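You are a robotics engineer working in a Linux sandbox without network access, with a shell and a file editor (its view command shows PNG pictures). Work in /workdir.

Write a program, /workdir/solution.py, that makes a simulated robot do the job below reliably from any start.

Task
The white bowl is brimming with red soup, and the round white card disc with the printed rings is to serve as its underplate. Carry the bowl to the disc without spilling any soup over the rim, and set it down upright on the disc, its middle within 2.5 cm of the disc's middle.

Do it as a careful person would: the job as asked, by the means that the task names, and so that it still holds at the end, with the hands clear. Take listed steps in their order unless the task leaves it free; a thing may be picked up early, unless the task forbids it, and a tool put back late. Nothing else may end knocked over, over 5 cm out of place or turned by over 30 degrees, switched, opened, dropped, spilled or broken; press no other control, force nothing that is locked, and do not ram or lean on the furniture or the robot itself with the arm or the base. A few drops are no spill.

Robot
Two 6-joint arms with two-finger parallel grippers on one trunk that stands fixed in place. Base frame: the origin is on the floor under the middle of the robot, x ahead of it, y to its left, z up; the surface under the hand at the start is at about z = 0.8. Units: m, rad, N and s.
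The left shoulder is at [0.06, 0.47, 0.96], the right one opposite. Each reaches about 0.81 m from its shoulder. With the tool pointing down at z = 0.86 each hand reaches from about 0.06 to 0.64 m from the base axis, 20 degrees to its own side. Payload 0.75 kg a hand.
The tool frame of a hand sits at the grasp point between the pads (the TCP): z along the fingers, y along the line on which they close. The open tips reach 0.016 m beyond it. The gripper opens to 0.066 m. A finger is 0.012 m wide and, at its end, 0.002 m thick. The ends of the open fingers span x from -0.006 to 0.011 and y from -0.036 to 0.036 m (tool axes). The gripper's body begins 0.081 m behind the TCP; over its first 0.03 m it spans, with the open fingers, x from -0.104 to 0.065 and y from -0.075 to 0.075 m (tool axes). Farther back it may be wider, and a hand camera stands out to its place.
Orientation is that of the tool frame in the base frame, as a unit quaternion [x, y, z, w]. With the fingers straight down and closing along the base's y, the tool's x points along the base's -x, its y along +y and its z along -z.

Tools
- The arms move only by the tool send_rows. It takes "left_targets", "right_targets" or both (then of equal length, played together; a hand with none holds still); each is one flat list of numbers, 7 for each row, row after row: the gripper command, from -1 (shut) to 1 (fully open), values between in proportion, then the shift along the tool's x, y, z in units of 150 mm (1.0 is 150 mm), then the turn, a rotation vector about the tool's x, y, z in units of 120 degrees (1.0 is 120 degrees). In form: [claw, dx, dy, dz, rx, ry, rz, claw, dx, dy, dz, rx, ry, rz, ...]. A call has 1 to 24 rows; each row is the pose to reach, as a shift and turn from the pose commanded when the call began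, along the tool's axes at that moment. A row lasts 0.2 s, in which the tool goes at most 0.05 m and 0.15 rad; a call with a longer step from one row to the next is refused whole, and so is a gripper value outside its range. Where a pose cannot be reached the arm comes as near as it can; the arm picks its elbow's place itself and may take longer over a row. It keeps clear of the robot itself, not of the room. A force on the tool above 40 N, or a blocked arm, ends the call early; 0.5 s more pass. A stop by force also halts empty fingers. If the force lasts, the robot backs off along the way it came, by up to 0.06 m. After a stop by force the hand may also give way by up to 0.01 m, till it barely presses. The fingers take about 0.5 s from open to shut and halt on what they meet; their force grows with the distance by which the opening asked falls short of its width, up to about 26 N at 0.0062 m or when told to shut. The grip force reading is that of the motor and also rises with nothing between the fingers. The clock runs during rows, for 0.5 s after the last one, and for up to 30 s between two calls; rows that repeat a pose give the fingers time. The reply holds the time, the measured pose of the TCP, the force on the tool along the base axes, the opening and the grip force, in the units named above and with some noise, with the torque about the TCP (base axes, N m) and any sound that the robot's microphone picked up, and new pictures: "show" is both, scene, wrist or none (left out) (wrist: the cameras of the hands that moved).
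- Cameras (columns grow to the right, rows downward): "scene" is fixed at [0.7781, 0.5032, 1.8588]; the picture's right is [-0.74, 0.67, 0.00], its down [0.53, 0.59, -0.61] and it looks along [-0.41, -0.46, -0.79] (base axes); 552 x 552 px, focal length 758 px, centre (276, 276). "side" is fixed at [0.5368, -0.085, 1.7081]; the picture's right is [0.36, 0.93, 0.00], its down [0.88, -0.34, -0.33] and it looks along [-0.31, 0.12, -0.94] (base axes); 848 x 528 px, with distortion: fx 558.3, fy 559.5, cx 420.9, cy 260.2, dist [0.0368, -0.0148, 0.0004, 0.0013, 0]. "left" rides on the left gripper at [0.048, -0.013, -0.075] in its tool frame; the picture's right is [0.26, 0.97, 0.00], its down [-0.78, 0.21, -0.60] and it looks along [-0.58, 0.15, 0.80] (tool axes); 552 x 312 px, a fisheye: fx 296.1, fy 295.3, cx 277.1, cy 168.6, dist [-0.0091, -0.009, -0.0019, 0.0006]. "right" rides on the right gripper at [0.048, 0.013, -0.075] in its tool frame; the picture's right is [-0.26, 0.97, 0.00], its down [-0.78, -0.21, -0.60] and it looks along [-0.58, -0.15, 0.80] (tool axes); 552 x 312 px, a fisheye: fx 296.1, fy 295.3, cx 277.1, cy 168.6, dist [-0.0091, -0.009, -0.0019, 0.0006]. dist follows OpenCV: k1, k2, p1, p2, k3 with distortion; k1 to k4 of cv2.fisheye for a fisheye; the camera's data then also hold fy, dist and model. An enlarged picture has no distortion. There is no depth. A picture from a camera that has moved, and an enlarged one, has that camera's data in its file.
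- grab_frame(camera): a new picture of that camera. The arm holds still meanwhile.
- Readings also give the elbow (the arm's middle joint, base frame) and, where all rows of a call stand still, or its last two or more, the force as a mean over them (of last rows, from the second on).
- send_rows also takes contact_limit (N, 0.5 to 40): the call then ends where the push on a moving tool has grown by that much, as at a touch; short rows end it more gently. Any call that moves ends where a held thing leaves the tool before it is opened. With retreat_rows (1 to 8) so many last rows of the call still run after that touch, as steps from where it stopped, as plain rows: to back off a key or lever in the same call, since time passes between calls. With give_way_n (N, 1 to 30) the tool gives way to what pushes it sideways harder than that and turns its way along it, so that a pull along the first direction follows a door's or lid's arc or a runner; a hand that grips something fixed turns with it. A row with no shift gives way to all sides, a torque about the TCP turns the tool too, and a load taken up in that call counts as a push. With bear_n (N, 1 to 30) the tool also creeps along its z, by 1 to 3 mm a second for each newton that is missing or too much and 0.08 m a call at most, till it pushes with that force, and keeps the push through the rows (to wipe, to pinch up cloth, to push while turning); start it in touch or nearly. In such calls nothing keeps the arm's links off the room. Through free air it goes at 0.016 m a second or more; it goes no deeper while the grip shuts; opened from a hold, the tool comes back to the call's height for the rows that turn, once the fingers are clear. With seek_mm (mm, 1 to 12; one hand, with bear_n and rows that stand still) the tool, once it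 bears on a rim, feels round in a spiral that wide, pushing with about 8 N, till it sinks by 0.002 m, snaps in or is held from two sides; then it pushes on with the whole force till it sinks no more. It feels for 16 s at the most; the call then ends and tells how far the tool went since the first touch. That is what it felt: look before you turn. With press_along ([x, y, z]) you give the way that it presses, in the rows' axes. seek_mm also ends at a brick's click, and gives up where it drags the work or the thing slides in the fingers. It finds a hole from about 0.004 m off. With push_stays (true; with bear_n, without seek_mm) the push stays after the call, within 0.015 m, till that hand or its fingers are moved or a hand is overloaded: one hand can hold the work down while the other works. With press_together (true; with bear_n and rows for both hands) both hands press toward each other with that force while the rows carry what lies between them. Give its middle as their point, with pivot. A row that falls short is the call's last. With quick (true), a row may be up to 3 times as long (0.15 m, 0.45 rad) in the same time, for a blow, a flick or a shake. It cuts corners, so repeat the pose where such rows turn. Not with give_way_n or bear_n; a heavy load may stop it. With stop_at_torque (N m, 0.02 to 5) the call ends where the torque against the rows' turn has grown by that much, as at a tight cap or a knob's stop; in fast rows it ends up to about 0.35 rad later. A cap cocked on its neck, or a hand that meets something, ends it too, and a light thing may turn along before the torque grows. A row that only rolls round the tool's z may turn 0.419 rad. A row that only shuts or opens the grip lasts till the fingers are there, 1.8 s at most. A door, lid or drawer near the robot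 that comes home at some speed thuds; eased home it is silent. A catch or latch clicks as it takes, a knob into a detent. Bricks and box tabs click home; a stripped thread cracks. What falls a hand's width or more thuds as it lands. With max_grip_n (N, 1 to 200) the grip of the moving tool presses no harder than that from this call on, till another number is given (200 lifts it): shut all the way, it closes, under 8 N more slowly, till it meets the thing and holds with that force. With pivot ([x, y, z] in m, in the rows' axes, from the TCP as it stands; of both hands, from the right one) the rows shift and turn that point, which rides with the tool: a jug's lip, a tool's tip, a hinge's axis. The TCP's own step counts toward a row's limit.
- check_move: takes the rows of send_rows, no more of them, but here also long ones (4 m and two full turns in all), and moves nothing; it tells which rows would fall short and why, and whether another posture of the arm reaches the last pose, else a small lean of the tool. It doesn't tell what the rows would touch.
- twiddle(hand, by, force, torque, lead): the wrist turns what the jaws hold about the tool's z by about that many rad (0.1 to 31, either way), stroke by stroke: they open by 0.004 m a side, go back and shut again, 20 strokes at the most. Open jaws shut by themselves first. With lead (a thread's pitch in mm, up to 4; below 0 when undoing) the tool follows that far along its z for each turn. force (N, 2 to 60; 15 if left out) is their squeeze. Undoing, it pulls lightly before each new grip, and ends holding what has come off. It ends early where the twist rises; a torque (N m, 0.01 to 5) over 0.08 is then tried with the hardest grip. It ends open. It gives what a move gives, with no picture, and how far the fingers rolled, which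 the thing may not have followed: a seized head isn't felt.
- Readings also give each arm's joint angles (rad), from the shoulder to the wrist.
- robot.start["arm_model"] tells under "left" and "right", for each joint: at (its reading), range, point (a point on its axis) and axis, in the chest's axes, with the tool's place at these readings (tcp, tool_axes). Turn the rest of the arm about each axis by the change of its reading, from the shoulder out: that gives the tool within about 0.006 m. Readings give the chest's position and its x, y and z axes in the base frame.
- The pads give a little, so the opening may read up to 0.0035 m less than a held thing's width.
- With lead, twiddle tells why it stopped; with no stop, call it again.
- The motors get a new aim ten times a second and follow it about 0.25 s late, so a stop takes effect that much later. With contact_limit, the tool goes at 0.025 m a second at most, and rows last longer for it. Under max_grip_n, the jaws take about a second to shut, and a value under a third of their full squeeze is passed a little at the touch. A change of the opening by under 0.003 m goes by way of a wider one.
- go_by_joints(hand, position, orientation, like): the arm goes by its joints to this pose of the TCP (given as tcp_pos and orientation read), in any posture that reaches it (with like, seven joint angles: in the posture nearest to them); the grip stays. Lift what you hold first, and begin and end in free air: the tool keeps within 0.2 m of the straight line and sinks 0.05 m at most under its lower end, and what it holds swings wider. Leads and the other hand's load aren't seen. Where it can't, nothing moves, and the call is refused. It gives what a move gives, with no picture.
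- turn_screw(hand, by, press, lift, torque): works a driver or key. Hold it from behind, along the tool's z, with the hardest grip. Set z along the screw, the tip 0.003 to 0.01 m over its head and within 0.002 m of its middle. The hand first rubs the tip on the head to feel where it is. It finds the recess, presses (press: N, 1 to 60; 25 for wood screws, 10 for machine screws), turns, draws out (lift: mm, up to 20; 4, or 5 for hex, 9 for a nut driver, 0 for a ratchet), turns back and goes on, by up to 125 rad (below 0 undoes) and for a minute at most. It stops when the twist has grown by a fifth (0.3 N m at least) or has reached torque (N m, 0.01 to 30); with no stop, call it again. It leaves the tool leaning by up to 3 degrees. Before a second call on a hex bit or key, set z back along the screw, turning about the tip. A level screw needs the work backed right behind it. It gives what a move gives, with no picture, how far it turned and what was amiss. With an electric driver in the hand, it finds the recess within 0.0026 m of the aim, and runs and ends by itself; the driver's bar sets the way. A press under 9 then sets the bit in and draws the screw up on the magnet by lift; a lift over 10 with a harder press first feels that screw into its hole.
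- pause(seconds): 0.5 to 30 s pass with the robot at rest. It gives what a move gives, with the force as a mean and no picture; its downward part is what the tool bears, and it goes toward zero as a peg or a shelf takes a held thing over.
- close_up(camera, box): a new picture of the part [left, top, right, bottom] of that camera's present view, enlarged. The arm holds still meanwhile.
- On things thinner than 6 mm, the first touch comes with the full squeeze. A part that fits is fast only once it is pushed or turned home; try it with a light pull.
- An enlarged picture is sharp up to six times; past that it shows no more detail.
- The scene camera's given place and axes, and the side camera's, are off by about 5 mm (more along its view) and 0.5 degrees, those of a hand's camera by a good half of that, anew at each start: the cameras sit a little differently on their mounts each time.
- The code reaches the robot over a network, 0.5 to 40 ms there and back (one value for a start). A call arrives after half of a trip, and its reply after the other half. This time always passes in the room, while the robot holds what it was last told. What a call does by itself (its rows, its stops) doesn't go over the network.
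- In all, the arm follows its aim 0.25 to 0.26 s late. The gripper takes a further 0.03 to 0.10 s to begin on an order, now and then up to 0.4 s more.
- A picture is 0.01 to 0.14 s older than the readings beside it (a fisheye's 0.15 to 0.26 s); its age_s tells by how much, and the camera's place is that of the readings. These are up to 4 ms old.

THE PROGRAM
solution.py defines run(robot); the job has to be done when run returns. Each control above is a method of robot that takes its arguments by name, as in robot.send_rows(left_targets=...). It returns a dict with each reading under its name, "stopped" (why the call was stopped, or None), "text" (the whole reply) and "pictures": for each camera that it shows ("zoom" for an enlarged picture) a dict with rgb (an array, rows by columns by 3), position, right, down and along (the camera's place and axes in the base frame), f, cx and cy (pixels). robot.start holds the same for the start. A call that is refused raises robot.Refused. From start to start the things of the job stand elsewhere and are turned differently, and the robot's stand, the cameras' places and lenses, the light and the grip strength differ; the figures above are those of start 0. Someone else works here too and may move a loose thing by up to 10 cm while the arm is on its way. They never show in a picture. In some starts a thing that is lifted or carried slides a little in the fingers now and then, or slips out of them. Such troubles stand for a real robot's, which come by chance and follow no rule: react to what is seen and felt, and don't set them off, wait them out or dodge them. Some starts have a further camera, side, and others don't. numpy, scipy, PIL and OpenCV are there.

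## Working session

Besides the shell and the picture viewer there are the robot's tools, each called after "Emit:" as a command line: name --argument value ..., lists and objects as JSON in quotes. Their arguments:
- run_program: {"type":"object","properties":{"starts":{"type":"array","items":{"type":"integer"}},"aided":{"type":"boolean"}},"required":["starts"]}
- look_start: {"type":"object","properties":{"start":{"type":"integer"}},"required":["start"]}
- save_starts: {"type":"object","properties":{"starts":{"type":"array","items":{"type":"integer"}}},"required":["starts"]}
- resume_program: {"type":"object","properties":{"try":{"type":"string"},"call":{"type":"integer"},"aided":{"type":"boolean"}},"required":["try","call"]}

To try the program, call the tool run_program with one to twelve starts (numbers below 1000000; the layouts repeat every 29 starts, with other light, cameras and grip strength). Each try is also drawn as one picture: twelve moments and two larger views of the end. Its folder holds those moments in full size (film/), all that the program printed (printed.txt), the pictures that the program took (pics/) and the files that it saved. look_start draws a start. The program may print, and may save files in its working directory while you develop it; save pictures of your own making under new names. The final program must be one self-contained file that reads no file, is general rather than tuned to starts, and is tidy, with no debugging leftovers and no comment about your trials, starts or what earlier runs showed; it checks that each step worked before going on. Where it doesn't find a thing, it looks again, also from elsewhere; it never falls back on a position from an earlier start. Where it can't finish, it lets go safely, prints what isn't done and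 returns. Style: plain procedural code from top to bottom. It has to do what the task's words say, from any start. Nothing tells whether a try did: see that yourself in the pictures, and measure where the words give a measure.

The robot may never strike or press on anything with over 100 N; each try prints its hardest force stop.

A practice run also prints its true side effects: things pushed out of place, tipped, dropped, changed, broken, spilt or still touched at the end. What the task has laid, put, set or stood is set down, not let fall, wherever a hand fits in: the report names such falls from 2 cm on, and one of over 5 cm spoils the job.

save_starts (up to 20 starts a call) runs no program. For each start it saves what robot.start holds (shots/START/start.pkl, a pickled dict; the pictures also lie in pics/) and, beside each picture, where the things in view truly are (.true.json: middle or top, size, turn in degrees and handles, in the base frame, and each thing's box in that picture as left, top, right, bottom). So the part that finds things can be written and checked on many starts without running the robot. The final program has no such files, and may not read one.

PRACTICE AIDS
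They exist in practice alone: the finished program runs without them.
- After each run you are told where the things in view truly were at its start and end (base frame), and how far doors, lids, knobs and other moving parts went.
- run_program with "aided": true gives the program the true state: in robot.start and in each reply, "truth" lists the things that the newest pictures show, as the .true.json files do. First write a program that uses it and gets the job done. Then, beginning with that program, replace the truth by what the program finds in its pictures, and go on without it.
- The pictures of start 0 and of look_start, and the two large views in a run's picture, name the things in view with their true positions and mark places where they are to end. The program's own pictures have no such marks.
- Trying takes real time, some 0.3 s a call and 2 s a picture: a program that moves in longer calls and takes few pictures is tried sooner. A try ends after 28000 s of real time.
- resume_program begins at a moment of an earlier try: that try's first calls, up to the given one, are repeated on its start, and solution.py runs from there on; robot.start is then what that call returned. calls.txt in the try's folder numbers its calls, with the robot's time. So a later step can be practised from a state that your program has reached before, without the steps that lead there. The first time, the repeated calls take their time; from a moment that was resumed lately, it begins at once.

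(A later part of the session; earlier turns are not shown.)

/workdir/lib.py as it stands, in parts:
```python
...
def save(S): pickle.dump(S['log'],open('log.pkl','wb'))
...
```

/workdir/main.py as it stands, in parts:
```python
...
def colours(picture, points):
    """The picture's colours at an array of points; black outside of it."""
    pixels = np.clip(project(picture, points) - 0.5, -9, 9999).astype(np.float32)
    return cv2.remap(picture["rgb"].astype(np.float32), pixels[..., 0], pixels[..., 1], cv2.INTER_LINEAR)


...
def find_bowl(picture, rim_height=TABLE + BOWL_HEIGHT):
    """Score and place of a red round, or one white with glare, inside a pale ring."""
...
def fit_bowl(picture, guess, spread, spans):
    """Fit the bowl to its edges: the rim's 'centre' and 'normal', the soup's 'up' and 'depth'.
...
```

```bash
cd /workdir && cat > goes.py <<'E'
import sys,glob,json,os,numpy as np,cv2
import solution as S
from PIL import Image
def load(p):
    d=json.load(open(p[:-4]+'.json'))
    d={k:(np.array(v) if isinstance(v,list) else v) for k,v in d.items()}
    d['rgb']=np.array(Image.open(p).convert('RGB'));return d
if __name__=='__main__':
  for d in sorted(sum([glob.glob('runs/%s*'%a) for a in sys.argv[1:]],[])):
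    P=[p for p in sorted(glob.glob(d+'/pics/*.png')) if not os.path.basename(p).startswith('000')]
    seq=[];goes=[]
    for p in P:
        n=os.path.basename(p)[:-4].split('_')
        if n[1] in('left','right'):
            j=json.load(open(p[:-4]+'.json'));z=j['position'][2]
            if z>0.985 and (not goes or len(goes[-1])>1): goes.append([])
            if goes: goes[-1].append((n[0],n[1],p))
    print(d[5:],'side' if glob.glob(d+'/pics/000_side.png') else 'NOSIDE',[(g[0][1][0],g[0][0],len(g)) for g in goes])
E
python3 goes.py 031; cat runs/031_start67/pics/055_left.json | head -30; ls runs/031_start67/pics/*left.png | tr '\n' ' ' | sed 's#runs/031_start67/pics/##g'
```

```text
031_start60 side [('l', '009', 19)]
031_start61 side [('l', '009', 22)]
031_start62 side [('r', '009', 18), ('l', '098', 18)]
031_start63 side [('r', '009', 19), ('l', '099', 21)]
031_start64 side [('l', '009', 21)]
031_start65 side [('l', '010', 12), ('l', '076', 21)]
031_start66 side [('r', '008', 17), ('l', '096', 22)]
031_start67 side [('l', '009', 15), ('l', '086', 13), ('l', '151', 18)]
031_start68 side [('r', '011', 31)]
031_start69 side [('r', '009', 21), ('l', '114', 20)]
031_start70 side [('l', '009', 12), ('l', '073', 20)]
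031_start71 side [('l', '009', 18)]
000_left.png 009_left.png 011_left.png 015_left.png 017_left.png 031_left.png 034_left.png 038_left.png 041_left.png 045_left.png 048_left.png 053_left.png 058_left.png 063_left.png 067_left.png 070_left.png 086_left.png 088_left.png 092_left.png 094_left.png 108_left.png 111_left.png 114_left.png 118_left.png 121_left.png 125_left.png 130_left.png 134_left.png 137_left.png 151_left.png 153_left.png 157_left.png 169_left.png 173_left.png 176_left.png 179_left.png 182_left.png 186_left.png 189_left.png 194_left.png 199_left.png 204_left.png 209_left.png 212_left.png 215_left.png 219_left.png 222_left.png cat: runs/031_start67/pics/055_left.json: No such file or directory
```

```bash
cd /workdir && ls runs/031_start65/pics/*left.png runs/031_start70/pics/*left.png | sed 's#runs/031_start##; s#/pics/#:#; s#_left.png##' | tr '\n' ' '; cat > seat.py <<'E'
import sys,glob,os,numpy as np,cv2
from goes import load
# centroid of the soup's edge in the hand camera, picture by picture: it stays put while the bowl sits fast in the fingers
for d in sorted(sum([glob.glob('runs/%s*'%a) for a in sys.argv[1:]],[])):
    o=[]
    for p in sorted(glob.glob(d+'/pics/*.png')):
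        n=os.path.basename(p)[:-4].split('_')
        if n[0]=='000' or n[1] not in('left','right'): continue
        P=load(p);r=P['rgb'].astype(float)+4
        m=((r[...,0]/r[...,1]>1.75)&(r[...,0]>70)).astype(np.uint8)
        k,l,st,c=cv2.connectedComponentsWithStats(m)
        if k<2: o.append('-');continue
        i=1+st[1:,4].argmax()
        if P['position'][2]>0.985: o.append('\n   '+n[1][0]+n[0]+':')
        elif P['position'][2]<0.96: o.append('%d,%d'%(st[i,0] if n[1]=='right' else st[i,0]+st[i,2],st[i,1]))
    print(d[5:],*o)
E
python3 seat.py 031
```

```text
65:000 65:010 65:012 65:016 65:030 65:034 65:037 65:041 65:044 65:049 65:052 65:055 65:059 65:076 65:078 65:082 65:096 65:099 65:103 65:106 65:110 65:113 65:116 65:120 65:125 65:130 65:135 65:140 65:145 65:150 65:153 65:157 65:160 65:163 70:000 70:009 70:011 70:015 70:028 70:031 70:035 70:038 70:042 70:045 70:050 70:054 70:057 70:073 70:075 70:079 70:093 70:096 70:100 70:103 70:107 70:110 70:115 70:120 70:125 70:130 70:135 70:140 70:145 70:148 70:152 70:155 70:158 031_start60 
   l009: 296,0 291,0 290,0 290,0 290,0 289,0 289,0 289,0 289,0 288,0 289,0 288,0 288,0 288,0 288,0 289,0 289,0
031_start61 
   l009: 287,0 293,0 285,0 297,0 283,0 282,0 282,0 281,0 281,0 279,0 279,0 279,0 278,0 279,0 279,0 279,0 278,0 278,0 278,0 279,0
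031_start62 
   r009: 253,0 269,0 269,0 263,0 263,0 264,0 268,0 268,0 268,0 266,0 264,0 267,0 268,0 268,0 267,0 267,0 
   l098: 292,0 283,0 284,0 283,0 283,0 282,0 282,0 282,0 282,0 282,0 282,0 282,0 282,0 282,0 282,0 282,0
031_start63 
   r009: 275,0 277,0 261,0 254,0 254,0 254,0 255,0 255,0 255,0 255,0 255,0 255,0 255,0 255,0 255,0 255,0 255,0 254,0 
   l099: 295,0 281,0 281,0 280,0 279,0 278,0 278,0 278,0 278,0 278,0 278,0 278,0 278,0 278,0 278,0 278,0 279,0 279,0 280,0
031_start64 
   l009: 291,0 288,0 287,0 286,0 286,0 286,0 286,0 286,0 286,0 286,0 286,0 286,0 286,0 286,0 286,0 286,0 286,0 286,0 286,0
031_start65 
   l010: 294,0 284,0 283,0 282,0 283,0 282,0 283,0 283,0 283,0 283,0 
   l076: 292,0 289,0 290,0 289,0 288,0 288,0 288,0 288,0 288,0 288,0 288,0 288,0 288,0 288,0 288,0 288,0 288,0 288,0 289,0
031_start66 
   r008: 271,0 269,0 269,0 270,0 270,0 270,0 270,0 270,0 270,0 270,0 271,0 271,0 270,0 269,0 270,0 
   l096: 281,0 295,0 295,0 295,0 295,0 295,0 295,0 295,0 295,0 295,0 294,0 295,0 295,0 295,0 295,0 294,0 295,0 295,0 295,0 295,0
031_start67 
   l009: 284,0 292,0 292,0 292,0 291,0 291,0 291,0 291,0 291,0 291,0 291,0 291,0 290,0 
   l086: 275,0 289,0 289,0 288,0 288,0 288,0 288,0 288,0 288,0 288,0 288,0 
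   l151: 287,0 290,0 289,0 289,0 288,0 289,0 288,0 289,0 288,0 288,0 288,0 288,0 288,0 289,0 289,0 289,0
031_start68 
   r011: 274,0 264,0 265,0 265,0 265,0 265,0 265,0 265,0 265,0 265,0 265,0 265,0 265,0 265,0 266,0 265,0 266,0 265,0 266,0 266,0 266,0 266,0 266,0 265,0 265,0 265,0 265,0 265,0 265,0
031_start69 
   r009: 260,0 274,0 275,0 275,0 275,0 275,0 275,0 275,0 275,0 275,0 275,0 275,0 275,0 275,0 275,0 275,0 275,0 274,0 274,0 
   l114: 282,0 292,0 288,0 288,0 288,0 288,0 287,0 287,0 287,0 287,0 287,0 287,0 288,0 288,0 288,0 288,0 288,0 288,0
031_start70 
   l009: 293,0 285,0 285,0 284,0 284,0 284,0 284,0 285,0 285,0 285,0 
   l073: 292,0 287,0 288,0 287,0 288,0 287,0 287,0 287,0 287,0 287,0 287,0 287,0 286,0 287,0 287,0 287,0 287,0 287,0
031_start71 
   l009: 285,0 296,0 289,0 288,0 287,0 287,0 287,0 292,0 291,0 286,0 285,0 286,0 285,0 285,0 286,0 286,0 286,0
```

```bash
cd /workdir && python3 - <<'E'
from PIL import Image,ImageDraw
rows=[(67,['053','058','063','070']),(67,['121','125','130','137']),(65,['041','044','049','059']),(70,['042','045','050','057'])]
W,H=368,208
im=Image.new('RGB',(4*W,4*H))
for i,(s,ns) in enumerate(rows):
    for j,n in enumerate(ns):
        t=Image.open(f'runs/031_start{s}/pics/{n}_left.png').resize((W,H));ImageDraw.Draw(t).text((4,4),f'{s}:{n}',fill='yellow');im.paste(t,(j*W,i*H))
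im.save('v/stops031.png')
E
cat > seat2.py <<'E'
import sys,glob,os,numpy as np,solution as S
from goes import load
# the bowl's middle in the hand camera's own axes (mm), picture by picture
for d in sorted(sum([glob.glob('runs/%s*'%a) for a in sys.argv[1:]],[])):
    o=[];rel=None
    for p in sorted(glob.glob(d+'/pics/*.png')):
        n=os.path.basename(p)[:-4].split('_')
        if n[0]=='000' or n[1] not in('left','right'): continue
        P=load(p);A=np.stack([P['right'],P['down'],P['along']],1)
        if P['position'][2]>0.985: o.append('\n   '+n[1][0]+n[0]+':');rel=None;k=0;continue
        k+=1
        if rel is None or k<3:
            sc,c=S.find_bowl(P)
            if sc>0.3 or rel is None: last=c
            g={'centre':last,'normal':S.UP,'up':S.UP,'depth':S.SOUP_DEPTH}
        else: g={'centre':P['position']+A@rel[0],'normal':A@rel[1],'up':A@rel[1],'depth':S.SOUP_DEPTH}
        f=S.fit_bowl(P,g,(0.015,0.08,0.05,1e-4),(0.02,0.01,0.005,0.002))
        if not f: o.append('?');continue
        last=f['centre'];new=(A.T@(f['centre']-P['position']),A.T@f['normal'])
        if rel is not None and k>=2: 
            e=np.linalg.norm(new[0]-rel[0])*1e3
            o.append('%.0f'%e+('@'+n[0] if e>4 and k>4 else ''))
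        rel=new
    print(d[5:],*o,flush=True)
E
python3 seat2.py 031
```

```text
031_start60 
   l009: 53 4 0 1 1 0 0 1 1 1 0 1 1 1 0 0 0
031_start61 
   l009: 58 3 3 6@022 11@035 1 0 0 0 0 0 0 0 0 0 1 4@089 6@094 1 1
031_start62 
   r009: 56 7 5 7@033 5@036 0 2 0 0 4 0 4 0 0 1 0 
   l098: 59 6 0 1 0 1 1 0 1 2 3 1 0 0 0 0
031_start63 
   r009: 59 7 7 3 12@038 5@041 9@045 0 ? 1 ? ? ? ? ? ? ? 
   l099: 56 6 0 1 0 1 0 0 0 0 14@150 11@155 2 0 0 0 0 1 0
031_start64 
   l009: 55 7 0 0 0 1 0 1 1 1 0 0 0 0 0 0 0 1 1
031_start65 
   l010: 52 7 0 1 0 0 ? 20@052 1 0 
   l076: 58 6 1 0 1 1 1 0 0 0 3 2 5@140 0 0 0 0 0 0
031_start66 
   r008: 53 9 0 1 0 0 0 0 0 0 1 0 0 1 0 
   l096: 57 6 10 3 1 2 1 1 0 0 0 5@148 4@153 0 1 0 0 0 0 5@181
031_start67 
   l009: 59 3 8 0 0 1 0 0 1 1 12@063 0 1 
   l086: 57 6 7 1 0 0 6@121 0 8@130 2 0 
   l151: 56 6 1 0 5@179 1 0 1 0 5@199 2 1 0 1 0 1
031_start68 
   r011: 54 4 11 0 0 1 1 0 1 1 1 1 0 0 1 2 1 1 1 1 1 0 1 2 0 0 0 0 0
031_start69 
   r009: 54 8 0 0 0 0 0 0 0 0 0 0 1 0 1 3 1 5@095 0 
   l114: 62 5 11 0 0 0 0 0 0 0 0 0 0 0 0 0 0 1
031_start70 
   l009: 55 4 0 0 0 0 0 13@050 0 0 
   l073: 57 3 0 0 0 0 0 1 0 0 0 0 0 0 0 0 0 0
031_start71 
   l009: 54 7 1 1 0 0 0 1 0 0 2 1 0 0 0 0
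```

View /workdir/v/stops031.png

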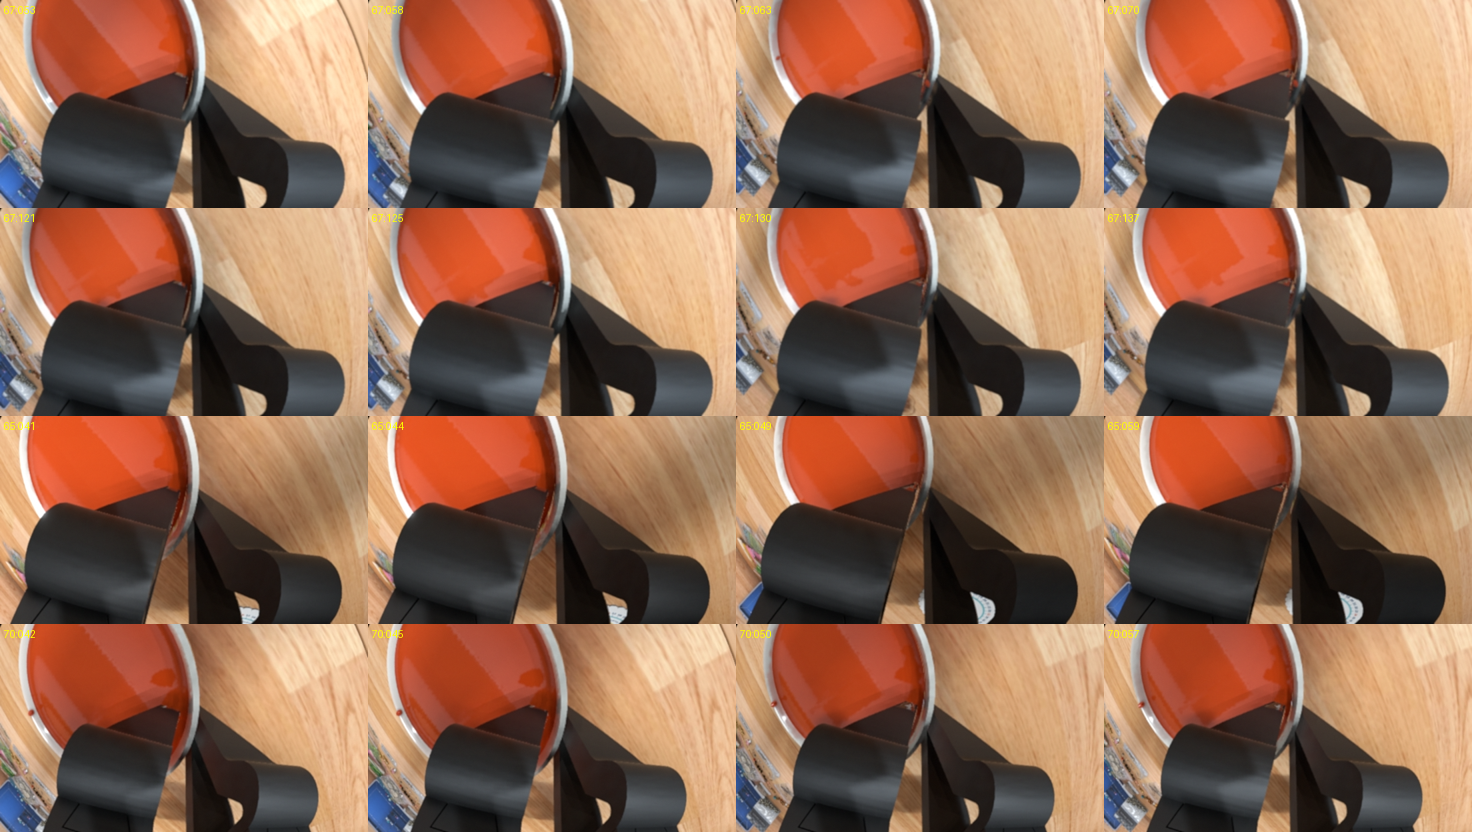

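```bash
cd /workdir && python3 - <<'E'
from PIL import Image,ImageDraw
rows=[(70,['012' if 0 else '011','015','028','031']),(70,['035','057','075','158']),(67,['058','063','088','222'])]
W,H=368,208
im=Image.new('RGB',(4*W,3*H))
for i,(s,ns) in enumerate(rows):
    for j,n in enumerate(ns):
        t=Image.open(f'runs/031_start{s}/pics/{n}_left.png').crop((0,0,368,208));ImageDraw.Draw(t).text((4,4),f'{s}:{n}',fill='yellow');im.paste(t,(j*W,i*H))
im.save('v/drop031.png')
E
cat > ends.py <<'E'
import sys,glob,numpy as np,solution as S
from goes import load
from PIL import Image,ImageDraw
D=sorted(sum([glob.glob('runs/%s*'%a) for a in sys.argv[1:]],[]))
W,H=370,330
im=Image.new('RGB',(4*W,((len(D)+3)//4)*H))
for i,d in enumerate(D):
    ps=sorted(glob.glob(d+'/pics/*_side.png')) or sorted(glob.glob(d+'/pics/*_scene.png'))
    P=load(ps[-1])
    X=np.linspace(0.2,0.68,H);Y=np.linspace(-0.29,0.25,W)
    pts=np.stack(np.broadcast_arrays(X[:,None],Y[None,:],0.8),-1)
    t=Image.fromarray(S.colours(P,pts).clip(0,255).astype(np.uint8));ImageDraw.Draw(t).text((4,4),d[5:],fill='blue')
    im.paste(t,(i%4*W,i//4*H))
im.save('v/ends.png')
E
python3 ends.py 031
```

```text
(no output)
```

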